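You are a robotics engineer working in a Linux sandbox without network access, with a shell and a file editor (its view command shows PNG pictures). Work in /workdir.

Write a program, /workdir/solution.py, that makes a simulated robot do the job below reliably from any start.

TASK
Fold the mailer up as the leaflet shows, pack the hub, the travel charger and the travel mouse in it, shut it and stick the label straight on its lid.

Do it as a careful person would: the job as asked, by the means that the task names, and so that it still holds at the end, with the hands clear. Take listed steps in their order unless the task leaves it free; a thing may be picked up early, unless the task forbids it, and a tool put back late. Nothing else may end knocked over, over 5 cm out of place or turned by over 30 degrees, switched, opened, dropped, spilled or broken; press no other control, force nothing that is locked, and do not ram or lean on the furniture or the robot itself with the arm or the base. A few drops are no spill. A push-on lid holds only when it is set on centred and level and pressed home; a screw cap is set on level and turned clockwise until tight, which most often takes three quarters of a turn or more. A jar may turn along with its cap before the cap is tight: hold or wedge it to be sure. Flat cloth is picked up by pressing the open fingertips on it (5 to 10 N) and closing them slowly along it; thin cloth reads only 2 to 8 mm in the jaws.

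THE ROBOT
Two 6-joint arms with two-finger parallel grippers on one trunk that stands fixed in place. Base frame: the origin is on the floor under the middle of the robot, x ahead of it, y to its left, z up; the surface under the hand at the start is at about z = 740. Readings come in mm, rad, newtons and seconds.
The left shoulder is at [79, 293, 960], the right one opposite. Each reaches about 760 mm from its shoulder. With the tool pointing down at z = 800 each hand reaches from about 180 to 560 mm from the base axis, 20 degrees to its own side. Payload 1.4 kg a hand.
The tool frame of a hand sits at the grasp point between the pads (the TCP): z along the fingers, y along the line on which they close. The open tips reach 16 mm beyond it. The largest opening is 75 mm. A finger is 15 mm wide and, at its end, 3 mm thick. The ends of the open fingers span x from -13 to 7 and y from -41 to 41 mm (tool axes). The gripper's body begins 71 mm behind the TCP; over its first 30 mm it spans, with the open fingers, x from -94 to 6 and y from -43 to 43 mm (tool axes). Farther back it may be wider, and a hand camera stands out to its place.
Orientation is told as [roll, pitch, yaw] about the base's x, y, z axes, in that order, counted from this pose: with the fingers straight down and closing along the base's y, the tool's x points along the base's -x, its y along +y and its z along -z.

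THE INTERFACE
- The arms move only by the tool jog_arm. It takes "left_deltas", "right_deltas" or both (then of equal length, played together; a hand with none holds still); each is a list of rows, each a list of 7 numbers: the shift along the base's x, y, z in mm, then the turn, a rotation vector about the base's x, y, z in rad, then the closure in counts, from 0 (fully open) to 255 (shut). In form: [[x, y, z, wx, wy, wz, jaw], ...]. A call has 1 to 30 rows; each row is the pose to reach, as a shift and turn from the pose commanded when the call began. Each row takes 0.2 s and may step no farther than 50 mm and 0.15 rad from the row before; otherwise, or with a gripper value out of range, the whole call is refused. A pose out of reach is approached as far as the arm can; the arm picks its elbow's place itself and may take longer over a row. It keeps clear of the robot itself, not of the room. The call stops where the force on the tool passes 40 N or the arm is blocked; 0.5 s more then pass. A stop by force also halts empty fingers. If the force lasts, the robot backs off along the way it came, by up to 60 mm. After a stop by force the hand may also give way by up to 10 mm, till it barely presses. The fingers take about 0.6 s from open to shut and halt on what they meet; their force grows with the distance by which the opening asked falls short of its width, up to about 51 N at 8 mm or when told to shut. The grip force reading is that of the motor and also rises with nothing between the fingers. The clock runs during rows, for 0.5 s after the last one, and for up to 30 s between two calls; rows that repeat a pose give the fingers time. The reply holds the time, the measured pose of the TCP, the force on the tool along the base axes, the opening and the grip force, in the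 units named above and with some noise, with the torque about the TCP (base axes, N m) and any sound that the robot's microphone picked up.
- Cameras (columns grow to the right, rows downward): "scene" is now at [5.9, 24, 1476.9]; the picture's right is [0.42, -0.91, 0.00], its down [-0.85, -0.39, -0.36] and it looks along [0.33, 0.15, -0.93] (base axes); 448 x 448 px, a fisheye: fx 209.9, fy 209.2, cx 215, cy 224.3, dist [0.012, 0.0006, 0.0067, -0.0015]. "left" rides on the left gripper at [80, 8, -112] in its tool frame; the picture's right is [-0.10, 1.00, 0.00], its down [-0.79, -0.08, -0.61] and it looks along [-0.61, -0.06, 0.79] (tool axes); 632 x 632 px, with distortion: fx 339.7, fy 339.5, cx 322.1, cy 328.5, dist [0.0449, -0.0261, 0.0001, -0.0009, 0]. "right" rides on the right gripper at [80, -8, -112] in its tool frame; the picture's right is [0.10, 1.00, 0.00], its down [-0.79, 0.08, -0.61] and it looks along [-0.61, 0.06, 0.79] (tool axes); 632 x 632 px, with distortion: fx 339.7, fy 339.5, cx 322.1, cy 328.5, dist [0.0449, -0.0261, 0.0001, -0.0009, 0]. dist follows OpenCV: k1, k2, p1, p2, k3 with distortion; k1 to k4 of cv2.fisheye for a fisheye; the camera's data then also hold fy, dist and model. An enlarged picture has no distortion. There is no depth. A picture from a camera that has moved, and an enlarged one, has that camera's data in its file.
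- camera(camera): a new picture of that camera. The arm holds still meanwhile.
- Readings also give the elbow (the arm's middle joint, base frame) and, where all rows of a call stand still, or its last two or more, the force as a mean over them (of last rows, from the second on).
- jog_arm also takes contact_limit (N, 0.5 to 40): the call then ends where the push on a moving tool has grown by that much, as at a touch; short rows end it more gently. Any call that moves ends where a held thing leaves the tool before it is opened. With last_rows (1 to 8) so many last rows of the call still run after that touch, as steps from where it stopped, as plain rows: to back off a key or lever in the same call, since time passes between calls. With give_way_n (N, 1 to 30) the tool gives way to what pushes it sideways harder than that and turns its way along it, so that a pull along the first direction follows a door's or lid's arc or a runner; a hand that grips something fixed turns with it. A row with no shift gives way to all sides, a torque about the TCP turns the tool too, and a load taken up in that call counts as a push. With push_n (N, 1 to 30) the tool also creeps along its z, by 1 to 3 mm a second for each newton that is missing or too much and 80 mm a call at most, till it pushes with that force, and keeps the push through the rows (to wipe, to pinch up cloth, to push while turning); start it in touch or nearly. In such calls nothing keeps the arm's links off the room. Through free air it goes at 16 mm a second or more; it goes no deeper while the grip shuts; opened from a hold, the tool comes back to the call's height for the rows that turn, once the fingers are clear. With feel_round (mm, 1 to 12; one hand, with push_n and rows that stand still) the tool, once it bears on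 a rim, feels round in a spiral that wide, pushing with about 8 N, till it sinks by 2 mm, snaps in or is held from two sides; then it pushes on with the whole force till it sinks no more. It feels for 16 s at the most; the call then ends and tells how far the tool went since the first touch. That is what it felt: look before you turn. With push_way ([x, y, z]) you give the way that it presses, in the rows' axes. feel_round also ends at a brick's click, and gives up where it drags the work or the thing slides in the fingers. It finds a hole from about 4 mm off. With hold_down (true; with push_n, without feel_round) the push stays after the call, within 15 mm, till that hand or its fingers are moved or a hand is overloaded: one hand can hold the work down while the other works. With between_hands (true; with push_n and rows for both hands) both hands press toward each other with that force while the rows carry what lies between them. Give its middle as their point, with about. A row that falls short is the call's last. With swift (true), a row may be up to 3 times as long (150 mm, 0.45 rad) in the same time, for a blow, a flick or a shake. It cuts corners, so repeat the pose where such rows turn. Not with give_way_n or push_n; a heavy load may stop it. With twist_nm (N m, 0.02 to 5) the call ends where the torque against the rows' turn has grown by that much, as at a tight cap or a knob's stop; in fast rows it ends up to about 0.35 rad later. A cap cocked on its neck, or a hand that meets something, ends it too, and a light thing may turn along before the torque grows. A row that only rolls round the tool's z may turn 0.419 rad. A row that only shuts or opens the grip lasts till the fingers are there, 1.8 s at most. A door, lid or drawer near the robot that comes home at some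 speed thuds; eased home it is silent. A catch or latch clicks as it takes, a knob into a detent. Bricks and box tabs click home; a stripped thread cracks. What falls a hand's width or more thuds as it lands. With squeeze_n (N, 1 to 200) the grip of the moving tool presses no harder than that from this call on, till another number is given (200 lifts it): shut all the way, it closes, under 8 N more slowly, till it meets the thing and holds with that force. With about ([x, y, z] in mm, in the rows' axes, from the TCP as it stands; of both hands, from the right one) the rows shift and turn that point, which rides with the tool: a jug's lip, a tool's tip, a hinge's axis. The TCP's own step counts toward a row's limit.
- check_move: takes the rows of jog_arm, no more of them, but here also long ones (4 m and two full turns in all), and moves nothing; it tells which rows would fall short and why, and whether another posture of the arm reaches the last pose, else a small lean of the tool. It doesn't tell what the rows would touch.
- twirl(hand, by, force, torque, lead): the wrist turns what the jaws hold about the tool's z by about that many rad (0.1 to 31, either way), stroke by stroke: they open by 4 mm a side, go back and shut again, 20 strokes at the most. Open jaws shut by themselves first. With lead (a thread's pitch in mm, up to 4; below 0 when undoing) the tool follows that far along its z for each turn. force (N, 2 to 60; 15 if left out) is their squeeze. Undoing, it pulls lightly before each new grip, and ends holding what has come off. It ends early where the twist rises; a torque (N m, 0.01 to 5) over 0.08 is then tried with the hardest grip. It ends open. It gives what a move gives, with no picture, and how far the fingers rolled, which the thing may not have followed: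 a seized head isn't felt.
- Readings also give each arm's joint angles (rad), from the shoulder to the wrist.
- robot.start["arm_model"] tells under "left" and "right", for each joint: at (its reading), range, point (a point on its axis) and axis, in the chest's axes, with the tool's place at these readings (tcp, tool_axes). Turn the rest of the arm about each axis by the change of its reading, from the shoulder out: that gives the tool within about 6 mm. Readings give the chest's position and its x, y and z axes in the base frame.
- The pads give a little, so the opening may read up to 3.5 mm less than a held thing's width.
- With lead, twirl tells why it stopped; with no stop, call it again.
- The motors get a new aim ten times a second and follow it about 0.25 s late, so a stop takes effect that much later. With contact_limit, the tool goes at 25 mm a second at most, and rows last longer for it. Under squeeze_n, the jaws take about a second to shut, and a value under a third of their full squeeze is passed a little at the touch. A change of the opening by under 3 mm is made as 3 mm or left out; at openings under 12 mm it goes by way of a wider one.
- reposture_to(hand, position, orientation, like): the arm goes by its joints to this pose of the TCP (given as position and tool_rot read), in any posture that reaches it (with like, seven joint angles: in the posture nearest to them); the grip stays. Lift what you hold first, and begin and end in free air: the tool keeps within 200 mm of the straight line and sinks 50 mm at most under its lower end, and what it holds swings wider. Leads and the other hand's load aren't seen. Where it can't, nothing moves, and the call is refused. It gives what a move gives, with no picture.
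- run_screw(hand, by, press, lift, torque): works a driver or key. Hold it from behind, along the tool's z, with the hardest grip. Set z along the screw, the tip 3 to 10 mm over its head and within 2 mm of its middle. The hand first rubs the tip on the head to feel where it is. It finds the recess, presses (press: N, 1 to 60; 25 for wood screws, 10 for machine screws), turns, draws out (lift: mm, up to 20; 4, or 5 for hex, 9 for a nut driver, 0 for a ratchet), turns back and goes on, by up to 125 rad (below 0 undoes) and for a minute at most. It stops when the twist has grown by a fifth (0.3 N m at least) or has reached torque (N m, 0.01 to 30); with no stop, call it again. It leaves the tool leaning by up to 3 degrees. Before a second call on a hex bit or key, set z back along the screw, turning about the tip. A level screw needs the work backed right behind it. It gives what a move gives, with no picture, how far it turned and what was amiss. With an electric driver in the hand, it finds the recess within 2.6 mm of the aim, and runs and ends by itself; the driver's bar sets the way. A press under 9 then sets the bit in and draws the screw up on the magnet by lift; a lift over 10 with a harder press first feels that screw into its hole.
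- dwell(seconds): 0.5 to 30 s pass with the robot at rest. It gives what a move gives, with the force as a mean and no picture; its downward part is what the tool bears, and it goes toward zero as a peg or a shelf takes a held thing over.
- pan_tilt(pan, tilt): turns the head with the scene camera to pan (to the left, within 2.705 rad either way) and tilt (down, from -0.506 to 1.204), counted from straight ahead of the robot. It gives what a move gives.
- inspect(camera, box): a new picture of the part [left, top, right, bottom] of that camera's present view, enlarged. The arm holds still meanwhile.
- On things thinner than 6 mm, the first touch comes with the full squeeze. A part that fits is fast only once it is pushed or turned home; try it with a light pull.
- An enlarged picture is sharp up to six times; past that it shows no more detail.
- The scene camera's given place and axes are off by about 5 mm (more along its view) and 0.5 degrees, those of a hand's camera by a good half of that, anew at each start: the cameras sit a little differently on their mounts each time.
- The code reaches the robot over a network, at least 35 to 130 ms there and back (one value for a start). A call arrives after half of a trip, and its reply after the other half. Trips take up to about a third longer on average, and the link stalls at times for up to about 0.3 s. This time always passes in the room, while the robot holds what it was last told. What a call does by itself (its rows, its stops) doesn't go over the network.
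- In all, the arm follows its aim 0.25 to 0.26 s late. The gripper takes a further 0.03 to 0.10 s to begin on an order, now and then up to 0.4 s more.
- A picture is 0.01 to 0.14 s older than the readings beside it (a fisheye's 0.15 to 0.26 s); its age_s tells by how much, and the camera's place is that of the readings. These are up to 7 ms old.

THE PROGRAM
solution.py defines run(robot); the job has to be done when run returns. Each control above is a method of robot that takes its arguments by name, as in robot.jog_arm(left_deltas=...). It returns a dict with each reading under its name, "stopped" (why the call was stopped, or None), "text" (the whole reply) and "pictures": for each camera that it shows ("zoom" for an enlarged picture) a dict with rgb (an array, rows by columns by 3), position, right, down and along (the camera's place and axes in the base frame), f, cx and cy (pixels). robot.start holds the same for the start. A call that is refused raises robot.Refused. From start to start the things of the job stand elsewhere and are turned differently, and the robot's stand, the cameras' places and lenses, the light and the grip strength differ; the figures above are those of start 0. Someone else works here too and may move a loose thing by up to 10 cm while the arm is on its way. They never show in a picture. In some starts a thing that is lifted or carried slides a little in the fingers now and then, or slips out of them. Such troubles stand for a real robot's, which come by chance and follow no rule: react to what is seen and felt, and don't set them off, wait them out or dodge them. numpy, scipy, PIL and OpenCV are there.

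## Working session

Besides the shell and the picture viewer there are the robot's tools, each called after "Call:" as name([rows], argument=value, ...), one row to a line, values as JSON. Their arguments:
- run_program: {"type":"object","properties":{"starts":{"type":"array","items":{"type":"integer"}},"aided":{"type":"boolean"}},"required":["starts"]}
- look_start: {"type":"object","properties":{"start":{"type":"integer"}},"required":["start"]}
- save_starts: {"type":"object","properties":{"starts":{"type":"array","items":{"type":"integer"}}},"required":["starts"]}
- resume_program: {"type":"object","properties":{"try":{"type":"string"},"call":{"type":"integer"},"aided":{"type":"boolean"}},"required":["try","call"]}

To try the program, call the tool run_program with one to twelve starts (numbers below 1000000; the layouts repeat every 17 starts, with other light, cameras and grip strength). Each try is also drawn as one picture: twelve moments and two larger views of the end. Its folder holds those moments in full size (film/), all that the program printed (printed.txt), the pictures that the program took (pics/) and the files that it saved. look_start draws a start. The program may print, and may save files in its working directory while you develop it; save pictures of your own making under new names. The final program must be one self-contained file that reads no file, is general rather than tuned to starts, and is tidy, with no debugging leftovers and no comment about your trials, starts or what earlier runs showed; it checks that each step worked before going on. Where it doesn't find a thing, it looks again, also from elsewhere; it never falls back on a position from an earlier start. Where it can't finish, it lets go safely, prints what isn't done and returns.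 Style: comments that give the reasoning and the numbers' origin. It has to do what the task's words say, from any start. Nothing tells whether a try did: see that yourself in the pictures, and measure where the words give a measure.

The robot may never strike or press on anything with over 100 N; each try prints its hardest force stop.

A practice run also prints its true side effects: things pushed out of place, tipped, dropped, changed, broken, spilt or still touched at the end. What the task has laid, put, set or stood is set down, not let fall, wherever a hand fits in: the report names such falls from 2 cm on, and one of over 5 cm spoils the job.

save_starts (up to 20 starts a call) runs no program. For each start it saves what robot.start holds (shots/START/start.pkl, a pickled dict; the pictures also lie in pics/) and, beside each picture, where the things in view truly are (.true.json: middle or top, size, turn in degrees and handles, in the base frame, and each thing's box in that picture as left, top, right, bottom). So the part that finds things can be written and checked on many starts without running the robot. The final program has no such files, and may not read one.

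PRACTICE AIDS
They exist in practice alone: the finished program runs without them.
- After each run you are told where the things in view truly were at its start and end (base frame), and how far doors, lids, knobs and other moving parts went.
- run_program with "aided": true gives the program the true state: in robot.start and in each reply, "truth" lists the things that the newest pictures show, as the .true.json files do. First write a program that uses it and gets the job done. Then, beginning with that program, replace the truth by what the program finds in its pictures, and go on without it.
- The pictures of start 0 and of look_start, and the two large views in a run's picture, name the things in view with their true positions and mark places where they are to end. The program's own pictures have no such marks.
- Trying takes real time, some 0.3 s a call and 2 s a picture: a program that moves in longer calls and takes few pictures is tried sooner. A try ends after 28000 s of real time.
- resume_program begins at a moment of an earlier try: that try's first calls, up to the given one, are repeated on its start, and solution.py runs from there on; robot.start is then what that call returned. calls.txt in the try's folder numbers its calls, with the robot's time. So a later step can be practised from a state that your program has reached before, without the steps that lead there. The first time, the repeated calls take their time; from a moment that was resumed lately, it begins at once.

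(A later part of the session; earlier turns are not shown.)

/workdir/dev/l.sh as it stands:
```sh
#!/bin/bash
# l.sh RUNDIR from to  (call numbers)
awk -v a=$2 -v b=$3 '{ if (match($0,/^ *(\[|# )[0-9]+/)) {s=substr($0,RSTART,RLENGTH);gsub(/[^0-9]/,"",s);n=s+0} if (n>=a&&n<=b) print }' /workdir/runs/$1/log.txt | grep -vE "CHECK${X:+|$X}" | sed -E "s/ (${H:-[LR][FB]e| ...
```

```bash
cd /workdir && for s in 55:455 59:520 60:493 61:453 64:496 65:503 66:529 67:463; do echo "== ${s%:*}"; H='[LR][FB]e|[LR][iotw]|B|F|lid|tuck' W=210 dev/l.sh 090_start${s%:*} ${s#*:} 2000 | uniq | head -32; done
```

```text
== 55
[457] survey [360. -9. 0.2] err[2.4 0.1 0.5] 0.97 | box 357,-1,741 h0 F~89
[458] label [0. 0. 0.] 0.00 true [ 137. -255. 74.] -29.0
[467] seek label (0.67,[ 494.1 -263.6 -28.8]) err[0.7 1.2 0.5]
[468] note (1,0,55)
[471] sight label 0.62 [-1. -1.4 -0.1] err[-0.3 -0.2 0.4]
[475] pinched: box 357,-1,741 h0 B~91 F~89 | r off [-1.1 -0.6 0.9] F [-3 3 3] g0.4
 # 476 stopped in row 17 (right hand): the held thing left the tool; the commanded pose is now the measured one
[479] peeled: box 357,-1,741 h0 B~91 F~89 | r off [ 1.7 -0.2 -1.8] F [ 0 0 -2] g0.0
[480] survey [360. -9. 0.2] err[2.4 0.1 0.5] 0.97 | box 357,-1,741 h0 B~91 F~89
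[485] label [32. 0. 0.] 0.23 true [ 162. -270. 74.] -54.0
[488] trouble the label isn't on the lid: box 357,-1,741 h0 | l off [-0.8 -1.6 0.1] F [2 1 0] g75.0 | r off [ 0.8 -0.9 1.9] F [0 0 0] g0.0
[494] survey [360. -9. 0.2] err[2.4 0.1 0.5] 0.97 lid:90 | box 357,-1,741 h0 F~89
[496] survey [360. -9. 0.2] err[2.4 0.1 0.5] 0.97 | box 357,-1,741 h0 F~89
[497] label [0. 0. 0.] 0.00 true [ 162. -270. 74.] -54.0
[524] seek label (0.23,[ 519.9 -278.9 -54.1]) err[1.6 1. 0.2]
[525] note (1,0,55)
[528] sight label 0.19 [ 0.6 -2.1 0.1] err[ 2.2 -1.1 0.3]
[531] trouble the label isn't where it was: box 357,-1,741 h0 B~91 F~89 | l off [-1.3 -0.9 0.1] F [0 0 0] g75.0 | r off [-1.3 3. 0.4] F [-1 0 1] g74.8
[537] survey [360. -9. 0.2] err[2.4 0.1 0.5] 0.97 lid:90 | box 357,-1,741 h0 F~89
[539] survey [360. -9. 0.2] err[2.4 0.1 0.5] 0.97 | box 357,-1,741 h0 F~89
[540] label [0. 0. 0.] 0.00 true [ 162. -270. 74.] -54.0
[567] seek label (0.23,[ 519.9 -278.9 -54.1]) err[1.6 1. 0.2]
[568] note (1,0,55)
[571] sight label 0.18 [ 0.5 -2.1 0.1] err[ 2.1 -1.1 0.3]
EXC Stuck("the label isn't where it was") [('sol', 5), ('har', 146), ('e_m', 110), ('h_l', 123), ('h_l', 106), ('h_l', 32), ('e_m', 184)]
[574] exc: box 357,-1,741 h0 B~91 F~89
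[574] exc: box 357,-1,741 h0 B~91 F~89 | l off [-0.1 1. 0.2] F [-1 0 0] g75.0 | r off [-0.6 2.3 0.3] F [-2 -1 0] g74.8
[array([-44.4, 211.2, 110.2]), array([ 158.1, -197.5, 110.9])]
== 59
[522] survey [359.5 -11. -5.2] err[ 1.4 -0. -0.3] 0.97 | box 358,-6,741 h-5 B~91 F~89
[523] label [0. 0. 0.] 0.00 true [ 64. -386.9 74. ] 14.0
[532] seek label (0.63,[ 388.9 -401.5 9.5]) err[0.4 0.4 0.4]
[536] trouble the label is out of reach: box 358,-6,741 h-5 B~91 | l off [0.2 1.3 1.7] F [-1 0 1] g74.6 | r off [ 0.4 0.5 -2.5] F [ 0 0 -1] g74.9
[541] survey [359.5 -11. -5.2] err[ 1.4 -0. -0.3] 0.97 lid:90 | box 358,-6,741 h-5 B~91 F~89
[543] survey [359.5 -11. -5.2] err[ 1.4 -0. -0.3] 0.97 | box 358,-6,741 h-5 B~91 F~89
[544] label [0. 0. 0.] 0.00 true [ 64. -386.9 74. ] 14.0
[553] seek label (0.63,[ 388.9 -401.5 9.5]) err[0.4 0.4 0.4]
[557] trouble the label is out of reach: box 358,-6,741 h-5 B~91 | l off [0.6 0.4 2.3] F [0 1 1] g74.6 | r off [ 0.3 -0.1 -2.2] F [ 0 0 -1] g74.9
[562] survey [359.5 -11. -5.2] err[ 1.4 -0. -0.3] 0.97 lid:90 | box 358,-6,741 h-5 B~91 F~89
[564] survey [359.5 -11. -5.2] err[ 1.4 -0. -0.3] 0.97 | box 358,-6,741 h-5 B~91 F~89
[565] label [0. 0. 0.] 0.00 true [ 64. -386.9 74. ] 14.0
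[574] seek label (0.63,[ 388.9 -401.5 9.5]) err[0.4 0.4 0.4]
EXC Stuck('the label is out of reach') [('sol', 5), ('har', 146), ('e_m', 110), ('h_l', 121), ('e_m', 184)]
[578] exc: box 358,-6,741 h-5 B~91
[578] exc: box 358,-6,741 h-5 B~91 | l off [0.1 1.7 1.1] F [0 1 0] g74.6 | r off [ 1.3 -0.7 -1.7] F [ 0 0 -1] g74.9
[array([-63.7, 206.8, 111.1]), array([ -71.8, -437.3, 250.5])]
== 60
[495] survey [363.5 -11. 1.4] err[-0.2 -1.4 0.7] 0.97 | box 361,-7,741 h1 B~91 F~89
[496] label [0. 0. 0.] 0.00 true [ 139.1 -453.5 74. ] -32.0
[505] seek label (0.65,[ 509.1 -461.1 -31.3]) err[ 0.7 0.2 -0. ]
[506] note (1,0,55)
[509] sight label 0.62 [-1.1 -1.5 -0.1] err[-0.4 -1.3 -0.1]
[513] pinched: box 361,-7,741 h1 B~91 F~89 | r off [-0.7 0.6 0.1] F [-5 4 5] g0.3
[514] peeled: box 361,-7,741 h1 B~91 F~89 | r off [ 1.2 1.5 -3.6] F [ 0 0 -1] g0.3
[515] survey [363.5 -11. 1.4] err[-0.2 -1.4 0.7] 0.97 | box 361,-7,741 h1 B~91 F~89
[520] label [17.5 6. 12.8] 0.92 true [ 17.8 -14.3 70. ] 13.0
[522] label [-0.5 2.5 4.8] 0.98 true [ 15.9 -15.5 71. ] 12.0
[524] label [-5. 16. 5.5] 0.87 true [ 15.3 -15.8 70. ] 12.0
[526] label [-48. 80. 4.] 1.00 true [ 16.6 -16.3 71. ] 13.0
[528] label [ 0. -5. 27.8] 1.00 true [ 16.3 -16.8 70. ] 12.0
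[529] laid: box 367,-106,741 h-50 | r off [3.3 1.4 2.8] F [-1 -3 2] g0.3
 # 530 left hand out of reach, approached as far as the arm can: row 4 (row 4: the arm would meet the other arm; short by 10.0 mm and 0.105 rad)
 # 532 left hand out of reach, approached as far as the arm can: row 2 (row 2: the arm would meet the other arm; short by 9.0 mm and 0.087 rad)
 # 534 left hand out of reach, approached as far as the arm can: row 2 (row 2: the arm would meet the other arm; short by 9.0 mm and 0.105 rad)
 # 536 left hand out of reach, approached as far as the arm can: row 1 (row 1: the arm would meet the other arm; short by 7.0 mm and 0.07 rad)
 # 538 left hand out of reach, approached as far as the arm can: row 2 (row 2: the arm would meet the other arm; short by 4.0 mm and 0.035 rad)
 # 540 left hand out of reach, approached as far as the arm can: row 1 (row 1: the arm would meet the other arm; short by 12.0 mm and 0.122 rad)
 # 542 left hand out of reach, approached as far as the arm can: row 1 (row 1: the arm would meet the other arm; short by 9.0 mm and 0.105 rad)
 # 544 left hand out of reach, approached as far as the arm can: row 2 (row 2: the arm would meet the other arm; short by 7.0 mm and 0.07 rad)
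 # 546 left hand out of reach, approached as far as the arm can: row 1 (row 1: the arm would meet the other arm; short by 4.0 mm and 0.052 rad)
 # 548 left hand out of reach, approached as far as the arm can: row 1 (row 1: the arm would meet the other arm; short by 11.0 mm and 0.122 rad)
 # 549 left hand out of reach, approached as far as the arm can: row 1 (row 1: the arm would meet the other arm; short by 10.0 mm and 0.105 rad)
 # 551 left hand out of reach, approached as far as the arm can: row 2 (row 2: the arm would meet the other arm; short by 7.0 mm and 0.07 rad)
 # 553 left hand out of reach, approached as far as the arm can: row 1 (row 1: the arm would meet the other arm; short by 7.0 mm and 0.07 rad)
 # 555 left hand out of reach, approached as far as the arm can: row 1 (row 1: the arm would meet the other arm; short by 7.0 mm and 0.07 rad)
 # 557 left hand out of reach, approached as far as the arm can: row 1 (row 1: the arm would meet the other arm; short by 5.0 mm and 0.052 rad)
 # 559 left hand out of reach, approached as far as the arm can: row 1 (row 1: the arm would meet the other arm; short by 11.0 mm and 0.105 rad)
 # 561 left hand out of reach, approached as far as the arm can: row 1 (row 1: the arm would meet the other arm; short by 8.0 mm and 0.07 rad)
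 # 563 left hand out of reach, approached as far as the arm can: row 9 (row 9: the arm would meet the other arm; short by 4.0 mm and 0.0 rad)
== 61
[455] survey [341.5 -9. 1.4] err[-2.4 -0.9 0.3] 0.99 | box 344,-11,741 h1 B~91 F~89
[456] label [0. 0. 0.] 0.00 true [ 325.8 -360.7 74. ] 16.0
[465] seek label (0.60,[ 677.5 -362.9 17.6]) err[ 0.9 -0.5 0.5]
[466] note (1,0,55)
[469] sight label 0.65 [-2. 0.4 0.8] err[-1.1 -0.1 1.3]
[473] pinched: box 344,-11,741 h1 B~91 F~89 | r off [ 1. -0.6 0.2] F [2 0 0] g0.2
[474] peeled: box 344,-11,741 h1 B~91 F~89 | r off [ 0.8 -0.6 -1.5] F [3 0 0] g0.2
[475] survey [341.5 -9. 1.4] err[-2.4 -0.9 0.3] 0.99 | box 344,-11,741 h1 B~91 F~89
[478] label [9.5 3. 4.5] 0.90 true [ 6.7 -19.1 70. ] 5.0
[480] label [0. 3.5 0. ] 0.91 true [ 2.6 -17.9 70. ] 4.0
[480] laid: box 338,-11,741 h-2 | r off [1.5 1.5 0.9] F [ 1 -2 0] g0.2
[485] out: box 337,-12,741 h-1 | r off [ 0.6 -0.5 -2.5] F [ 2 0 -1] g8.5 | l off [-3.4 0.1 4. ] F [-1 4 12] g0.0
[504] stuck: box 337,-10,741 h-2 F~89
[505] survey [333.5 -7. -1.2] err[-3.4 0.1 0.7] 0.66 | box 337,-10,741 h-2 F~89
[506] label [6.5 3.5 3.5] 0.99 true [ 1.6 -17. 60. ] 4.0
== 64
[498] survey [358. 1.5 0. ] err[ 0.8 0.4 -0.2] 0.97 | box 365,3,741 h0 F~89
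[499] label [0. 0. 0.] 0.00 true [ 223. -212. 74.] -34.0
[508] seek label (0.65,[ 581. -208.6 -33.6]) err[0. 1.5 0.2]
[509] note (1,0,55)
[512] sight label 0.59 [ 0. -1.5 0. ] err[ 0. -0. 0.2]
[516] pinched: box 365,3,741 h0 B~91 F~89 | r off [ 0.3 -2.7 -0.6] F [-3 -3 1] g0.3
[517] peeled: box 365,3,741 h0 B~91 | r off [ 1.7 -2.1 -0.5] F [-2 -2 -1] g0.3
[518] survey [358. 1.5 0. ] err[ 0.8 0.4 -0.2] 0.97 | box 365,3,741 h0 B~91
[522] label [-9. -8. 28.] 0.84 true [ 9. -16. 71.] 7.0
[524] label [-16. 104. -12.] 1.00 true [ 8.2 -12.9 71. ] 3.0
 # 525 right hand out of reach, approached as far as the arm can: row 5 (row 5: the arm would meet the other arm; short by 7.0 mm and 0.017 rad)
 # 527 right hand out of reach, approached as far as the arm can: row 1 (row 1: the arm would meet the other arm; short by 7.0 mm and 0.017 rad)
 # 529 right hand out of reach, approached as far as the arm can: row 1 (row 1: the arm would meet the other arm; short by 13.0 mm and 0.017 rad)
[532] label [-16. -48. 16.] 1.00 true [ 8.5 -13.7 70. ] 3.0
 # 533 right hand out of reach, approached as far as the arm can: row 9 (row 9: the arm would meet the other arm; short by 5.0 mm and 0.035 rad)
 # 535 right hand out of reach, approached as far as the arm can: row 1 (row 1: the arm would meet the other arm; short by 10.0 mm and 0.07 rad)
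 # 537 right hand out of reach, approached as far as the arm can: row 1 (row 1: the arm would meet the other arm; short by 11.0 mm and 0.07 rad)
[539] label [48. 32. 8.] 1.00 true [ 7.8 -14.1 71. ] 3.0
 # 540 right hand out of reach, approached as far as the arm can: row 1 (row 1: the arm would meet the other arm; short by 6.0 mm and 0.07 rad)
 # 542 right hand out of reach, approached as far as the arm can: row 1 (row 1: the arm would meet the other arm; short by 6.0 mm and 0.087 rad)
 # 544 right hand out of reach, approached as far as the arm can: row 1 (row 1: the arm would meet the other arm; short by 8.0 mm and 0.087 rad)
 # 546 right hand out of reach, approached as far as the arm can: row 1 (row 1: the arm would meet the other arm; short by 13.0 mm and 0.105 rad)
 # 547 right hand out of reach, approached as far as the arm can: row 1 (row 1: the arm would meet the other arm; short by 6.0 mm and 0.035 rad)
[549] label [16. 64. 0.] 1.00 true [ 9. -14.4 71. ] 3.0
[550] laid: box 350,-155,741 h-33 | r off [-0.5 0.2 -1.5] F [0 4 2] g0.3
[553] out: box 349,-156,741 h-33 | r off [-2. -2.9 -5.1] F [ 0 -2 0] g8.7 | l off [-2.1 2. -1.9] F [0 0 1] g0.0
[572] stuck: box 349,-156,741 h-33
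[573] survey [ 375. -170.5 22.4] err[ 33.2 -12.5 55.2] 0.66 | box 349,-156,741 h-33
[574] survey [ 341. -156.5 -32.8] err[-0.8 1.5 -0. ] 0.65 | box 349,-156,741 h-33
[575] survey [ 342. -156.5 -32. ] err[0.2 1.5 0.8] 0.66 | box 349,-156,741 h-33
[576] label [9.5 9.5 2.2] 0.96 true [ 7.6 -11.7 61. ] 3.0
== 65
[505] survey [361.5 -29.5 0.2] err[ 1.5 -0.3 -0.3] 0.97 | box 363,-26,741 h1 B~91 F~89
[506] label [0. 0. 0.] 0.00 true [ 258.1 -398.6 74. ] -7.0
[515] seek label (0.60,[ 621. -425.9 -6.5]) err[-0.4 -0.3 0. ]
[516] note (1,0,55)
[519] sight label 0.54 [0.4 0.4 0.4] err[0. 0.1 0.4]
[523] pinched: box 363,-26,741 h1 B~91 F~89 | r off [1.4 1.5 0.1] F [ 2 -1 0] g0.2
[524] peeled: box 363,-26,741 h1 B~91 F~89 | r off [ 2.5 1.1 -1.8] F [ 0 0 -1] g0.2
[525] survey [361.5 -29.5 0.2] err[ 1.5 -0.3 -0.3] 0.97 | box 363,-26,741 h1 B~91 F~89
[530] label [11.5 2. 7.8] 0.91 true [ 11.7 -19.2 71. ] 8.0
[532] label [-16. -13. 25.5] 0.98 true [ -1.3 -18. 71. ] 0.0
 # 533 right hand out of reach, approached as far as the arm can: row 12 (row 12: the arm would meet the other arm; short by 5.0 mm and 0.052 rad)
 # 535 right hand out of reach, approached as far as the arm can: row 1 (row 1: the arm would meet the other arm; short by 8.0 mm and 0.087 rad)
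 # 537 right hand out of reach, approached as far as the arm can: row 1 (row 1: the arm would meet the other arm; short by 12.0 mm and 0.122 rad)
 # 539 right hand out of reach, approached as far as the arm can: row 1 (row 1: the arm would meet the other arm; short by 7.0 mm and 0.07 rad)
 # 541 right hand out of reach, approached as far as the arm can: row 1 (row 1: the arm would meet the other arm; short by 7.0 mm and 0.07 rad)
 # 543 right hand out of reach, approached as far as the arm can: row 1 (row 1: the arm would meet the other arm; short by 7.0 mm and 0.07 rad)
 # 545 right hand out of reach, approached as far as the arm can: row 1 (row 1: the arm would meet the other arm; short by 7.0 mm and 0.07 rad)
 # 547 right hand out of reach, approached as far as the arm can: row 1 (row 1: the arm would meet the other arm; short by 7.0 mm and 0.07 rad)
 # 549 right hand out of reach, approached as far as the arm can: row 1 (row 1: the arm would meet the other arm; short by 6.0 mm and 0.07 rad)
 # 551 right hand out of reach, approached as far as the arm can: row 1 (row 1: the arm would meet the other arm; short by 7.0 mm and 0.07 rad)
 # 553 right hand out of reach, approached as far as the arm can: row 1 (row 1: the arm would meet the other arm; short by 7.0 mm and 0.07 rad)
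 # 555 right hand out of reach, approached as far as the arm can: row 1 (row 1: the arm would meet the other arm; short by 7.0 mm and 0.07 rad)
 # 557 right hand out of reach, approached as far as the arm can: row 1 (row 1: the arm would meet the other arm; short by 7.0 mm and 0.07 rad)
 # 559 right hand out of reach, approached as far as the arm can: row 1 (row 1: the arm would meet the other arm; short by 7.0 mm and 0.07 rad)
 # 561 right hand out of reach, approached as far as the arm can: row 1 (row 1: the arm would meet the other arm; short by 7.0 mm and 0.07 rad)
 # 563 right hand out of reach, approached as far as the arm can: row 1 (row 1: the arm would meet the other arm; short by 7.0 mm and 0.07 rad)
 # 565 right hand out of reach, approached as far as the arm can: row 1 (row 1: the arm would meet the other arm; short by 7.0 mm and 0.07 rad)
 # 567 right hand out of reach, approached as far as the arm can: row 1 (row 1: the arm would meet the other arm; short by 7.0 mm and 0.07 rad)
 # 569 right hand out of reach, approached as far as the arm can: row 1 (row 1: the arm would meet the other arm; short by 7.0 mm and 0.07 rad)
 # 571 right hand out of reach, approached as far as the arm can: row 1 (row 1: the arm would meet the other arm; short by 7.0 mm and 0.07 rad)
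[575] trouble a move ended early (out of reach): box 363,-26,741 h1 | l off [0.3 0.5 0.1] F [0 0 1] g75.0 | r off [-0.4 0.5 0.2] F [0 0 0] g0.2
 # 577 left hand out of reach, approached as far as the arm can: row 2 (row 2: the arm would meet the other arm; short by 17.0 mm and 0.0 rad)
== 66
[531] survey [359.5 -10. 10.8] err[ 1.1 -0.4 0.6] 0.97 | box 368,-11,741 h10 F~89
[532] label [0. 0. 0.] 0.00 true [ 168.9 -378.1 74. ] -6.0
[541] seek label (0.64,[ 589.9 -351.1 4.4]) err[-1.6 0.8 0.2]
[542] note (1,0,55)
[545] sight label 0.60 [ 0. -0.4 0.2] err[-1.6 0.4 0.4]
[549] pinched: box 368,-11,741 h10 B~91 F~89 | r off [-1.5 -1.9 0.4] F [2 0 1] g0.3
[550] peeled: box 368,-11,741 h10 B~91 F~89 | r off [ 0.5 -1.9 -2.8] F [ 0 0 -1] g0.3
[551] survey [359.5 -10. 10.8] err[ 1.1 -0.4 0.6] 0.97 | box 368,-11,741 h10 B~91 F~89
[556] label [18. 3. 10.8] 0.92 true [ 18.1 -18.4 70. ] 12.0
[558] label [3. 6.5 0.5] 0.92 true [ 18. -17. 70.] 12.0
[560] label [ 1. 3.5 -0.2] 0.92 true [ 19. -17. 70.] 11.0
[560] laid: box 354,-11,741 h0 | r off [4.6 4. 1.4] F [0 0 1] g0.3
[564] out: box 354,-11,741 h0 | r off [ 2.5 0.1 -3.3] F [ 0 2 -2] g8.7 | l off [-2.6 0.6 3.9] F [0 2 9] g0.0
[583] stuck: box 354,-11,741 h0 F~89
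[584] survey [345.5 -10. -0.4] err[ 1.1 -0.3 -0.6] 0.68 | box 354,-11,741 h0 F~89
[585] survey [345.5 -10.5 -0.2] err[ 1.1 -0.8 -0.4] 0.67 | box 354,-11,741 h0 F~89
[586] survey [344.5 -10. 0.2] err[ 0.1 -0.3 0. ] 0.68 | box 354,-11,741 h0 F~89
[587] label [18. 4. 11.] 0.99 true [ 15. -18. 60.] 11.0
[590] trouble the label isn't straight on the lid: box 354,-11,741 h0 F~89 | l off [-2.5 -0.4 -1.3] F [-3 0 0] g0.0 | r off [ 1.8 -0.1 -1.1] F [-2 1 0] g8.7
[596] survey [345.5 -10. -0. ] err[ 1.1 -0.3 -0.2] 0.68 lid:90 | box 354,-11,741 h0 B~91 F~89
[598] survey [343.5 -10. -0. ] err[-0.9 -0.3 -0.2] 0.68 | box 354,-11,741 h0 B~91 F~89
[599] label [19. 4.5 11. ] 0.99 true [ 15. -18. 60.] 11.0
[617] stuck: box 353,-7,741 h0 B~91
[618] survey [344.5 -5.5 -0. ] err[ 1.1 0.2 -0.2] 0.68 | box 353,-7,741 h0 B~91
[619] label [17.5 4. 11. ] 0.99 true [ 16. -17. 60.] 11.0
[622] trouble the label isn't straight on the lid: box 353,-7,741 h0 B~91 | l off [-0.8 -1.6 -1.8] F [ 1 0 -2] g0.0 | r off [ 4.2 0.2 -1.3] F [-1 2 -2] g75.1
[627] survey [344.5 -5.5 -0.4] err[ 1.1 0.2 -0.6] 0.68 lid:90 | box 353,-7,741 h0 B~91 F~89
[629] survey [344. -5.5 -0. ] err[ 0.6 0.2 -0.2] 0.68 | box 353,-7,741 h0 B~91 F~89
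[630] label [18. 4. 11.] 0.99 true [ 16. -17. 60.] 11.0
[648] stuck: box 353,-7,741 h0 B~91
[649] survey [345. -5.5 -0.2] err[ 1.6 0.2 -0.4] 0.68 | box 353,-7,741 h0 B~91
[650] label [16.5 4. 11. ] 0.99 true [ 16. -17. 60.] 11.0
== 67
[465] survey [355. 0. 0.6] err[-2.7 -0.6 0.1] 0.99 | box 354,-4,741 h0 B~91 F~89
[466] label [0. 0. 0.] 0.00 true [ 290. -361. 74.] -32.0
[475] seek label (0.60,[ 649.5 -357.1 -30.7]) err[-1.6 0.6 0.8]
[476] note (1,0,55)
[479] sight label 0.60 [-0.4 -1.5 -0.2] err[-2. -0.9 0.6]
[483] pinched: box 354,-4,741 h0 B~91 F~89 | r off [1.4 0.1 0.8] F [2 1 1] g0.3
[484] peeled: box 354,-4,741 h0 B~91 F~89 | r off [ 2.4 -0.6 -3.4] F [-1 -1 -1] g0.3
[485] survey [355. 0. 0.6] err[-2.7 -0.6 0.1] 0.99 | box 354,-4,741 h0 B~91 F~89
[488] label [10.5 1. 6.8] 0.92 true [ 8. -20. 70.] 7.0
[490] label [-13.5 -7. 18. ] 0.97 true [ 5.2 -20.6 70. ] 6.0
[492] label [-32. 107. -9.] 1.00 true [ 6.2 -21.3 70. ] 6.0
[494] label [-12. -33. 41.2] 0.99 true [ 6.1 -21.1 70. ] 7.0
[496] label [128. 64. 0.] 1.00 true [ 7.9 -22.2 70. ] 6.0
[497] laid: box 265,-165,737 h-58 TILT 8 | r off [ 3.2 1.8 -3.7] F [ 1 3 -3] g0.3
 # 501 heard: thud, thud, thud
[501] out: box 478,-497,135 h169 TILT 165 | r off [ 3. -0.2 -1.5] F [ 1 -2 1] g8.7 | l off [ 0.7 2.8 -2.2] F [0 0 1] g0.0
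 # 502 right hand out of reach, approached as far as the arm can: row 7 (row 7: the arm would meet the robot's body; short by 11.0 mm and 0.0 rad)
 # 503 right hand out of reach, approached as far as the arm can: row 1 (row 1: the arm would meet the robot's body; short by 8.0 mm and 0.07 rad)
 # 504 right hand out of reach, approached as far as the arm can: row 1 (row 1: the arm would meet the robot's body; short by 12.0 mm and 0.14 rad)
 # 505 right hand out of reach, approached as far as the arm can: row 1 (row 1: the arm would meet the robot's body; short by 9.0 mm and 0.105 rad)
 # 506 right hand out of reach, approached as far as the arm can: row 1 (row 1: the arm would meet the robot's body; short by 8.0 mm and 0.105 rad)
 # 507 right hand out of reach, approached as far as the arm can: row 1 (row 1: the arm would meet the robot's body; short by 8.0 mm and 0.105 rad)
 # 508 right hand out of reach, approached as far as the arm can: row 1 (row 1: the arm would meet the robot's body; short by 8.0 mm and 0.105 rad)
 # 509 right hand out of reach, approached as far as the arm can: row 1 (row 1: the arm would meet the robot's body; short by 8.0 mm and 0.105 rad)
 # 510 right hand out of reach, approached as far as the arm can: row 1 (row 1: the arm would meet the robot's body; short by 8.0 mm and 0.105 rad)
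 # 511 right hand out of reach, approached as far as the arm can: row 1 (row 1: the arm would meet the robot's body; short by 7.0 mm and 0.105 rad)
 # 512 right hand out of reach, approached as far as the arm can: row 1 (row 1: the arm would meet the robot's body; short by 8.0 mm and 0.105 rad)
 # 513 right hand out of reach, approached as far as the arm can: row 1 (row 1: the arm would meet the robot's body; short by 8.0 mm and 0.105 rad)
 # 514 right hand out of reach, approached as far as the arm can: row 1 (row 1: the arm would meet the robot's body; short by 8.0 mm and 0.105 rad)
 # 515 right hand out of reach, approached as far as the arm can: row 1 (row 1: the arm would meet the robot's body; short by 8.0 mm and 0.105 rad)
 # 516 right hand out of reach, approached as far as the arm can: row 1 (row 1: the arm would meet the robot's body; short by 8.0 mm and 0.105 rad)
 # 517 right hand out of reach, approached as far as the arm can: row 1 (row 1: the arm would meet the robot's body; short by 7.0 mm and 0.105 rad)
```

```bash
cd /workdir; ls runs/090_start61/snaps runs/090_start66/snaps | tail -40; grep -l "peeled" runs/*/log.txt | tr '\n' ' '
```

```text
0587_label.pkl
0587_label.png
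0588_trouble.pkl
0588_trouble.png
0589_trouble_l.pkl
0589_trouble_l.png
0590_trouble_r.pkl
0590_trouble_r.png
0596_survey.pkl
0596_survey.png
0598_survey.pkl
0598_survey.png
0599_label.pkl
0599_label.png
0618_survey.pkl
0618_survey.png
0619_label.pkl
0619_label.png
0620_trouble.pkl
0620_trouble.png
0621_trouble_l.pkl
0621_trouble_l.png
0622_trouble_r.pkl
0622_trouble_r.png
0627_survey.pkl
0627_survey.png
0629_survey.pkl
0629_survey.png
0630_label.pkl
0630_label.png
0649_survey.pkl
0649_survey.png
0650_label.pkl
0650_label.png
0651_exc.pkl
0651_exc.png
0652_exc_l.pkl
0652_exc_l.png
0653_exc_r.pkl
0653_exc_r.png
runs/071_start1/log.txt runs/073_start1/log.txt runs/081_start6/log.txt runs/081_start7/log.txt runs/082_start2/log.txt runs/086_start0/log.txt runs/086_start11/log.txt runs/086_start9/log.txt runs/090_start55/log.txt runs/090_start60/log.txt runs/090_start61/log.txt runs/090_start64/log.txt runs/090_start65/log.txt runs/090_start66/log.txt runs/090_start67/log.txt 
```

```bash
cd /workdir && cat src/e_move.py
```

```text
# ---------------------------------------------------------------- moving the mailer about

MIDDLE = np.array([[45.0, 0.0]])    # of the smallest circle round the flat blank
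# Where a fingertip may press to drag the blank; the first 16 stay low when its back crease is bent.
DRAG_POINTS = np.array([(x, side * y) for x, y in [
    (30, 185), (-30, 185), (30, 130), (-30, 130), (-85, 122), (-85, 40), (0, 60), (85, 122), (180, 110), (245, 55),
    (170, 30)] for side in SIDES])
# Lines along a hand's edges, in its own frame: x from and to, y with shut fingers, z, and the share
# of the opening that adds to y. Fingers first, then their rail, the motors and the camera.
HAND_POINTS = np.array([(x, side * y, z, side * share) for side in SIDES for x0, x1, y, z, share in [
    (-5, 6, 3, 0, 0.5), (-30, 6, 10, -26, 0.5), (-52, 6, 19, -47, 0.5), (-93, 6, 24, -66, 0.5),
    (-93, 6, 24, -82, 0.5), (-82, -3, 43, -82, 0), (-82, -3, 43, -102, 0), (-82, -3, 15, -102, 0),
    (-92, -14, 24, -135, 0), (-78, -10, 28, -168, 0), (-78, -10, 28, -200, 0), (-78, -10, 28, -235, 0),
    (72, 102, 20, -124, 0), (72, 102, 20, -154, 0)] for x in np.linspace(x0, x1, 2 + (x1 - x0) // 25)])
USUAL_PLACE = np.array([355.0, -10.0, 0.0])     # of the mailer: both hands have the most play round it
OVERHANG = 18.0                     # of the floor at the table's edge, to tip the blank; it would fall at 110
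STATIONS = np.mgrid[325:426:10, -150:131:10, -25:11:5].reshape(3, -1).T.astype(float)


def hand_points(tip, opening):
    return carry(tip, HAND_POINTS[:, :3] + opening * np.outer(HAND_POINTS[:, 3], [0, 1, 0]))


def off_plate(tcp, opening):
    """How far a hand keeps from the plate that carries the arms. The robot judges that by the pose it reads."""
    x, _, z = hand_points(tcp @ TIP, opening).T
    return np.max([x - 158, z - 855, 790 - z], 0).min()


def distances(taken):
    """For each cell of the map how far it is from the cells taken; negative within them."""
    outside, inside = (cv2.distanceTransform(np.uint8(part), cv2.DIST_L2, 5) for part in (taken == 0, taken > 0))
    return CELL * np.minimum(outside - inside, 500)


def hindrance(arm, target, opening, heights):
    """How many points of a hand would meet something at a pose; infinite if the arm can't take it."""
    joints, points = arm.posture(target), hand_points(target, opening)
    if joints is None or arm.leeway(joints) < 0.04 or off_plate(arm.chain(joints)[0], opening) < 12:
        return np.inf
    return np.sum(points[:, 2] - TABLE_Z < heights[cells(points)] - 1)


class Mover(Bench):
    def spot(self, place, axes, point=(0, 0, 0)):
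        """The pose of a hand that has a point of its own at a place; place and axes in the mailer's frame."""
        return self.box @ pose(np.asarray(place, float) - axes @ point, axes)

    def lag(self, arm):
        """What a hand lacks to its aim, in the mailer's frame."""
        return (arm.aim - arm.tip)[:3, 3] @ self.box[:3, :3]

    def travel(self, targets):
        """Swing hands {arm: (pose, opening)} through the air to poses that are high over the table."""
        self.rise(*targets)
        postures = {arm: arm.posture(target) for arm, (target, _) in targets.items()}
        if any(joints is None for joints in postures.values()):
            raise Stuck("a place is out of reach")
        self.play({arm: arm.swing(joints, targets[arm][1]) for arm, joints in postures.items()})

    def stand_by(self, *arms):
        """Beside the mailer the hands hide little of it, and can turn any way."""
        self.travel({arm: (self.beside(arm), arm.opening) for arm in arms})

    def beside(self, arm):
        return pose([max(self.place[0] - 45, 300), self.place[1] + arm.side * 210, TABLE_Z + 110], mirrored(arm.side, 0, 25, 90))

    def hop(self, targets, height=70.0):
        """Bring hands {arm: (pose, opening)} to poses by way of a height over the table."""
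        plans = {}
        for arm, (target, opening) in targets.items():
            ends = [pose([0, 0, max(0, TABLE_Z + height - end[2, 3])]) @ end for end in (arm.aim, target)]
            plans[arm] = arm.along([*ends, target], 180, opening=[arm.opening, opening, opening])
        self.play(plans)
        self.settle(*targets)

    def hold(self, arm, place, axes, force=22.0, height=70.0):
        target = self.spot([*place, CARD], axes)
        self.hop({arm: (pose(20 * UP) @ target, 0)}, height)
        self.move(arm, [target, target], 40, [(0, 0, 0), -force * UP])

    def unhold(self, *arms):
        self.play({arm: arm.along([arm.tip, pose(30 * UP) @ arm.tip], 80) for arm in arms})

    def withdraw(self):
        """Let go of whatever the hands touch, draw them out the way that their fingers point, and park them."""
        for arm in self.arms.values():
            with suppress(Stuck):
                if arm.opening == 0 and arm.gap > 20:       # goods are set down first
                    self.move(arm, [pose((TABLE_Z + 4 - arm.tip[2, 3]) * UP) @ arm.tip], 25, contact_limit=8)
            with suppress(Stuck):
                self.move(arm, [arm.tip] * 3, opening=min(arm.gap + 14, FULL_OPENING), squeeze_n=200)
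                self.move(arm, [arm.aim @ pose([0, 0, -50])])
        self.park(*self.arms.values())

    def insist(self, step, tries=4):
        """Do a step; where it goes wrong, let go, see how the mailer lies, and begin it again."""
        for _ in range(tries - 1):
            try:
                return step()
            except Stuck as trouble:
                print(f"Trying again, as {trouble}.")
                trace(self, "trouble", trouble, *self.arms.values())
            with suppress(Stuck):
                self.withdraw()
                if self.ground is not None:
                    self.locate()
        return step()

    def rehearse(self, step, place):
        """Go through step(job) in the mind, with the mailer at a place.

        Returns a cost for coming near a joint's limit or the robot's plate, the points that the
        hands pass, and the moments {side: (joints, push, opening)} of the whole step."""
        twin, moves, moments = copy.copy(self), [], []
        twin.place, twin.arms = np.array(place), {side: copy.copy(arm) for side, arm in self.arms.items()}

        def play(plans, **_):
            for i in range(max(len(plan) for plan in plans.values())):
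                for arm in (arm for arm in plans if i < len(plans[arm])):
                    moves.append((arm, *plans[arm][i]))
                    arm.joints, arm.push, arm.opening = plans[arm][i]
                    arm.goal = arm.joints
                moments.append({side: (arm.goal, arm.push, arm.opening) for side, arm in twin.arms.items()})
            return "heard: click, click"
        twin.play = play
        twin.settle = twin.rest = twin.survey = twin.expect = twin.straighten = twin.sight = lambda *_: True
        try:
            twin.stand_by(*twin.arms.values())
            del moves[:], moments[:-1]
            step(twin)
        except Stuck:
            return np.inf, None, None
        leeway = min(arm.leeway(joints) for arm, joints, _, _ in moves)
        plate = min(off_plate(arm.asked(joints, push), opening) for arm, joints, push, opening in moves)
        points = np.concatenate([hand_points(arm.tip_at(joints), opening) for arm, joints, _, opening in moves])
        return 3000 * max(0, 0.05 - leeway) + 20 * max(0, 14 - plate), points, moments

    def clashes(self, moments):
        """In how many of the moments the robot would hold one arm off the other. Only it knows that, so it is asked."""
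        steps = [{arm: (arm.asked(*moment[side][:2]), moment[side][2]) for side, arm in self.arms.items()}
                 for moment in moments[::2]]
        close, count = [step for step in steps if apart(*(to for to, _ in step.values()))[0] < 230], 0
        for i in range(0, len(close), 20):
            rows = {arm.name + "_deltas": [arm.row(*step[arm]) for step in steps[:1] + close[i:i + 20]] for arm in steps[0]}
            short = re.search(r"row ([\d, ]+)\(.*other arm", self.robot.check_move(**rows)["text"])
            count += 2 * len(short[1].split(",")) if short else 0
        return count

    def station(self, step, shape, before, places=STATIONS):
        """Choose where the mailer, which covers a shape, is to lie for a step.

        Returns the cost of that place, the place, and the points through which the hands pass."""
        cost = np.linalg.norm((places - USUAL_PLACE) * [1.5, 1, 3], axis=1)
        cost += 50 * np.any(places != before, 1)
        cost += 1e4 * (placed(places, PANELS["floor"][3])[..., 0].min(1) < self.edge - OVERHANG - 1)
        for first in places[np.argsort(cost)]:
            if (points := self.rehearse(step, first)[1]) is not None:
                break
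        else:
            raise Stuck("the arms can't reach round the mailer")
        points = np.r_[np.unique(6 * np.round(carry(invert(on_table(*first)), points) / 6), axis=0), edge_points(shape, 25)[0]]
        for height in (LOW, TALL):
            room = distances(self.heights >= height)
            cost += [12 * max(0, 14 - room[cells(placed(place, points[points[:, 2] < height]))].min()) for place in places]
        best = (np.inf,)
        for _ in range(40):
            i = cost.argmin()
            if cost[i] >= best[0]:
                break
            lack, points, moments = self.rehearse(step, places[i])
            if cost[i] + lack < best[0] and (count := self.clashes(moments)):
                lack += 60 + 5 * count
            best = min(best, (cost[i] + lack, places[i], points), key=lambda choice: choice[0])
            # Places near a poor one are likely to be poor too.
            cost += min(lack, 100) * np.exp(-np.sum(((places - places[i]) / [15, 25, 8]) ** 2, 1))
            cost[i] = np.inf
        return best

    def expect(self, worked, trouble):
        if not worked:
            raise Stuck(trouble)

    def route(self, start, goal):
        """Places, one drag apart, by which the flat blank gets to a goal without touching what has to stay."""
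        room, turned = distances(self.heights), shift(start, goal)[2]
        rim = edge_points(OUTLINE, 40)[0][:, :2] - MIDDLE
        ends = placed([start, goal], MIDDLE)[:, 0]
        ways = [np.c_[[ends[0], by, by, ends[1]], start[2] + turned * np.array([0, *shares, 1])]
                for by in [ends[1], *grid(np.arange(self.edge + 130, 500, 20), np.arange(-200, 201, 20), 0).reshape(-1, 3)[:, :2]]
                for shares in ((1, 1), (0.5, 0.5), (0, 0), (0, 1), (0.25, 0.75))]

        def cost(way):
            gaps = room[cells(placed(np.linspace(way[:-1], way[1:], 10), rim))].min(-1)
            lengths = np.linalg.norm(np.diff(way, axis=0) * [1, 1, 3], axis=1)
            return lengths @ (1 + np.mean(np.maximum(0, 25 - gaps) ** 2, 0) / 40) + 30 * np.count_nonzero(lengths > 1)
        way, places = min(ways, key=cost), []
        for a, b in zip(way, way[1:]):
            count = int(np.ceil(max(abs(b - a) / [200, 200, 40]) - 0.02))
            places += [np.r_[placed(a + (b - a) * (i + 1) / count, -MIDDLE)[0], a[2] + (b - a)[2] * (i + 1) / count]
                       for i in range(count)]
        return places

    def drag_way(self, arm, tracks, other):
        """The poses of a hand along the track farthest out on its side that it can follow, clear of the other's way."""
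        heights = self.heights_but()
        for track in sorted(tracks, key=lambda track: -min(arm.side * track[:, 1])):
            out = track - arm.points[0, :2]
            # Beyond 400 mm from its shoulder a hand has to lean outward.
            lean = np.interp(np.linalg.norm(out, axis=1).max(), [380, 620], [0, 45])
            for twist in (30, 65) if track[:, 0].min() > self.edge + 12 else ():
                axes = hand(bearing(out[3]) - arm.side * twist, lean, bearing(out[3]))
                way = [pose([*point, TABLE_Z + CARD], axes) for point in track]
                tried = [way[0], way[3], way[5], pose(100 * UP) @ way[0], pose(30 * UP) @ way[5]]
                if (all(cdist(hand_points(a, 0), hand_points(b, 0)).min() > 35 for a, b in zip(way, other))
                        and not any(hindrance(arm, at, 0, heights) for at in tried)):
                    return way
        raise Stuck("the blank is out of reach")

    def drag(self, goal, points):
        """Drag the blank to a place under two fingertips."""
        tracks = placed(np.linspace(self.place, self.place + shift(self.place, goal), 6), points)
        # A fingertip creeps over the card by 2 mm and a sixth of its way, so it starts that much behind.
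        tracks += (tracks - tracks.mean(0)) * (0.17 + 2 / (np.linalg.norm(tracks[5] - tracks[0], axis=1)[:, None] + 1))
        ways, way = {}, []
        for arm in self.arms.values():
            ways[arm] = way = self.drag_way(arm, tracks.swapaxes(0, 1), way)
        self.travel({arm: (pose(100 * UP) @ way[0], 0) for arm, way in ways.items()})
        self.hop({arm: (pose(25 * UP) @ way[0], 0) for arm, way in ways.items()})
        self.play({arm: arm.along(way[:1] * 2, 50, [(0, 0, 0), -8 * UP]) for arm, way in ways.items()})
        # The push is right only at the height where the card stopped the finger.
        slips = {arm: arm.tip[:3, 3] - way[0][:3, 3] for arm, way in ways.items()}
        ways = {arm: pose(slips[arm] * UP) @ way for arm, way in ways.items()}
        # The table's friction takes 3 N; what the soft arms still lag is then made up.
        pulls = {arm: 3 * unit(np.diff(way, axis=0)[:, :3, 3]) - 8 * UP for arm, way in ways.items()}
        self.play({arm: arm.along(way[1:], 80, pulls[arm]) for arm, way in ways.items()})
        for _ in range(4):
            lags = {arm: (way[-1][:3, 3] + slips[arm] - arm.tip[:3, 3]) * [1, 1, 0] for arm, way in ways.items()}
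            if max(map(np.linalg.norm, lags.values())) < 2:
                break
            with suppress(Stuck):
                self.play({arm: arm.along([pose(lag) @ arm.aim], 40, arm.push) for arm, lag in lags.items()})
        self.unhold(*ways)
        self.place = np.array(goal, float)
        self.park(*ways)

    def slide(self, goal, near_enough):
        """Bring the blank to a place, looking after each drag where it has got to."""
        places = self.route(self.place, goal)
        for _ in range(len(places) + 6):
            if len(places) <= 1 and np.all(abs(shift(self.place, goal)) < near_enough):
                return
            self.drag(places.pop(0) if places else goal, DRAG_POINTS[:16] if self.folds else DRAG_POINTS)
            if self.locate() > 40:
                places = self.route(self.place, goal)
            trace(self, "dragged", self.place, goal)
        raise Stuck("the blank doesn't slide to its place")
```

```bash
cd /workdir && cat src/a_base.py | sed -n 1,156p
```

```text
"""Fold a roll-end mailer, pack three things in it, shut it and label it.

Lengths are mm. Angles are degrees, except joint angles and rotation vectors (rad).
"""
import copy
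import re
from collections import namedtuple
from contextlib import suppress

import cv2
import numpy as np
from numpy.lib.stride_tricks import sliding_window_view
from scipy.ndimage import map_coordinates
from scipy.optimize import least_squares
from scipy.spatial.distance import cdist
from scipy.spatial.transform import Rotation

TABLE_Z = 740.0
LEFT, RIGHT = 1, -1                 # a side is the sign of y on that side
SIDES = (LEFT, RIGHT)
UP = np.array([0.0, 0.0, 1.0])


class Stuck(Exception):
    """A step did not work, nor did trying it again."""


# ---------------------------------------------------------------- geometry

def turn(vector):
    return cv2.Rodrigues(np.asarray(vector, float))[0]


def turn_vector(matrix):
    return Rotation.from_matrix(matrix).as_rotvec()


def about(axis, degrees):
    return turn(np.radians(degrees) * np.asarray(axis, float))


def pose(place, axes=np.eye(3)):
    out = np.eye(4)
    out[:3, :3], out[:3, 3] = axes, place
    return out


def invert(frame):
    return pose(-frame[:3, :3].T @ frame[:3, 3], frame[:3, :3].T)


def carry(frame, points):
    return np.asarray(points, float) @ frame[:3, :3].T + frame[:3, 3]


def nudge(six):
    return pose(six[:3], turn(six[3:6]))


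def blend(a, b, share):
    swing = turn_vector(b[:3, :3] @ a[:3, :3].T)
    return pose(a[:3, 3] + share * (b[:3, 3] - a[:3, 3]), turn(share * swing) @ a[:3, :3])


def apart(a, b):
    """Distance (mm) and angle (rad) between two poses."""
    cosine = (np.sum(a[:3, :3] * b[:3, :3]) - 1) / 2
    return np.linalg.norm(a[:3, 3] - b[:3, 3]), np.arccos(np.clip(cosine, -1, 1))


def on_table(x, y, heading):
    return pose([x, y, TABLE_Z], about(UP, heading))


def unit(vector):
    vector = np.asarray(vector, float)
    return vector / (np.linalg.norm(vector, axis=-1, keepdims=True) + 1e-12)


def cos(degrees):
    return np.cos(np.radians(degrees))


def sin(degrees):
    return np.sin(np.radians(degrees))


def bearing(vector):
    return np.degrees(np.arctan2(vector[1], vector[0]))


def wrap(degrees, period=360):
    return (degrees + period / 2) % period - period / 2


def shift(place, goal):
    """From one place (x, y, heading) to another."""
    return np.array([goal[0] - place[0], goal[1] - place[1], wrap(goal[2] - place[2])])


def climb(score, ways):
    """The numbers near zero that score highest, sought along the ways in ever shorter steps."""
    x = np.zeros(ways.shape[1])
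    best = score(x)
    for step in (16, 8, 4, 2, 1, 0.5):
        before = None
        while before != best:
            before = best
            for way in np.r_[ways, -ways] * step:
                while (tried := score(x + way)) > best:
                    x, best = x + way, tried
    return x


# ---------------------------------------------------------------- pictures

class Picture:
    """A camera's picture with its lens, and the pose that the camera is believed to have had."""

    def __init__(self, data, frame=None):
        self.data, self.rgb = data, data["rgb"]
        axes = Rotation.from_matrix(np.c_[data["right"], data["down"], data["along"]])
        self.told = pose(data["position"], axes.as_matrix())
        self.frame = self.told if frame is None else frame

    def pixels(self, points, frame=None):
        data = self.data
        x, y, z = np.moveaxis(carry(invert(self.frame if frame is None else frame), points), -1, 0)
        k = data.get("dist")
        if data.get("model") == "fisheye":
            r = np.hypot(x, y) + 1e-9
            t = np.arctan2(r, z)
            scale = (t + k[0] * t ** 3 + k[1] * t ** 5 + k[2] * t ** 7 + k[3] * t ** 9) / r
            a, b = x * scale, y * scale
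        else:
            a, b = x / np.maximum(z, 1e-3), y / np.maximum(z, 1e-3)
            if k is not None:
                r2 = np.minimum(a * a + b * b, 2.2)     # the polynomial holds only up to the corners
                scale = 1 + k[0] * r2 + k[1] * r2 ** 2 + k[4] * r2 ** 3
                a, b = (a * scale + 2 * k[2] * a * b + k[3] * (r2 + 2 * a * a),
                        b * scale + k[2] * (r2 + 2 * b * b) + 2 * k[3] * a * b)
        # cx and cy count from a pixel's corner, array indices from its middle.
        return np.stack([data["cx"] - 0.5 + data["f"] * a,
                         data["cy"] - 0.5 + data.get("fy", data["f"]) * b], -1)

    def logs(self, blur=0.8):
        """Logarithms of red, green and blue: their differences don't depend on light or shade."""
        return np.log(cv2.GaussianBlur(self.rgb.astype(np.float32), (0, 0), blur) + 2)

    def sample(self, image, points):
        """The values of an image of this picture's size at points in the room; nan outside it."""
        at = self.pixels(points).astype(np.float32).reshape(-1, 2)
        rows = np.pad(at, ((0, 1024 - len(at) % 1024), (0, 0))).reshape(-1, 1024, 2)    # remap takes only grids
        values = cv2.remap(image, rows, None, cv2.INTER_LINEAR, borderValue=(np.nan,) * 4)
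        return values.reshape(rows.size // 2, -1)[:len(at)].reshape(np.shape(points)[:-1] + image.shape[2:])
```

```bash
cd /workdir && cat dev/mont.py dev/aid.py; grep -n -i "label\|feeder" src/d_sight.py src/e_bench.py src/d_blank.py src/e_pack.py; ls runs/071_start1/snaps runs/073_start1/snaps | head -60; ls runs/090_start55/snaps | grep png | tail -32 | tr '\n' ' '
```

```text
import sys,glob,cv2,numpy as np
def mont(ims,cols,size,out='/workdir/dev/a.png',gain=None,labels=None):
    L=[]
    for i,im in enumerate(ims):
        im=im.astype('f4'); g=gain or 200/np.percentile(im,97)
        im=255*np.clip(im*g/255,0,1)**0.7
        h,w=im.shape[:2]
        im=cv2.resize(im,(size,int(size*h/w)),interpolation=cv2.INTER_CUBIC if size>w else cv2.INTER_AREA).clip(0,255).astype('u1')
        if labels: cv2.putText(im,labels[i],(3,14),cv2.FONT_HERSHEY_SIMPLEX,.45,(0,255,255),1)
        L.append(im)
    while len(L)%cols: L.append(L[0]*0)
    cv2.imwrite(out,np.vstack([np.hstack(L[i:i+cols]) for i in range(0,len(L),cols)]))
if __name__=='__main__':
    f=sys.argv[3:]
    mont([cv2.imread(x) for x in f],int(sys.argv[1]),int(sys.argv[2]),labels=[x.split('/')[-1][:-4] for x in f])
from harness import *
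import harness
src/d_sight.py:11:    "label": (91, 102, 75, 75, 50, (0.44, -0.04, -0.02))}
src/d_sight.py:12:FEEDER = rectangle(-46, 98, -60, 60)        # with the label on it, from the label's middle
src/d_sight.py:72:    # Behind the label lies the black top of its feeder; round the goods the ground is plain.
src/e_bench.py:22:        self.things = {}                # x, y and heading of the goods and of the label
src/e_bench.py:149:            spots = self.spots[name == "label"]
src/e_bench.py:152:                    spots = spots[np.linalg.norm(spots - place[:2], axis=1) > (70 if other == "label" else 30)]
src/e_bench.py:163:        """Find the label and the goods, and map what else stands on the table."""
src/e_bench.py:169:        # Goods have mostly table round them, unlike the drawings on the leaflet and the print on the label.
src/e_bench.py:173:        for name in ("label",) + GOODS[::-1]:
src/e_bench.py:184:        self.heights = np.maximum(fixed * np.where(small, LOW, TALL), TALL * patch(placed(self.things["label"], FEEDER)))
runs/071_start1/snaps:
0324_sv.pkl
0324_sv.png
0329_at.pkl
0329_at.png
0332_shut.pkl
0332_shut.png
0334_up8.pkl
0334_up8.png
0336_up16.pkl
0336_up16.png
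0338_up26.pkl
0338_up26.png
0340_up40.pkl
0340_up40.png
0342_up60.pkl
0342_up60.png
0344_up100.pkl
0344_up100.png
0347_over.pkl
0347_over.png

runs/073_start1/snaps:
0324_sv.pkl
0324_sv.png
0330_at.pkl
0330_at.png
0332_shut.pkl
0332_shut.png
0335_up8.pkl
0335_up8.png
0337_up18.pkl
0337_up18.png
0339_up30.pkl
0339_up30.png
0341_up42.pkl
0341_up42.png
0343_up56.pkl
0343_up56.png
0345_up75.pkl
0345_up75.png
0347_up110.pkl
0347_up110.png
0350_over.pkl
0350_over.png
0365_sight.png 0372_survey.png 0384_survey.png 0392_survey.png 0395_survey.png 0408_survey.png 0413_survey.png 0431_survey.png 0450_survey.png 0454_shut.png 0457_survey.png 0458_label.png 0471_sight.png 0480_survey.png 0485_label.png 0486_trouble.png 0487_trouble_l.png 0488_trouble_r.png 0494_survey.png 0496_survey.png 0497_label.png 0528_sight.png 0529_trouble.png 0530_trouble_l.png 0531_trouble_r.png 0537_survey.png 0539_survey.png 0540_label.png 0571_sight.png 0572_exc.png 0573_exc_l.png 0574_exc_r.png 
```

```bash
cd /workdir
python3 dev/mont.py 4 400 runs/073_start1/snaps/03{30,32,35,37,39,41,43,45,47,50}*.png runs/090_start66/snaps/055{1,6}*.png
```

```text
(no output)
```

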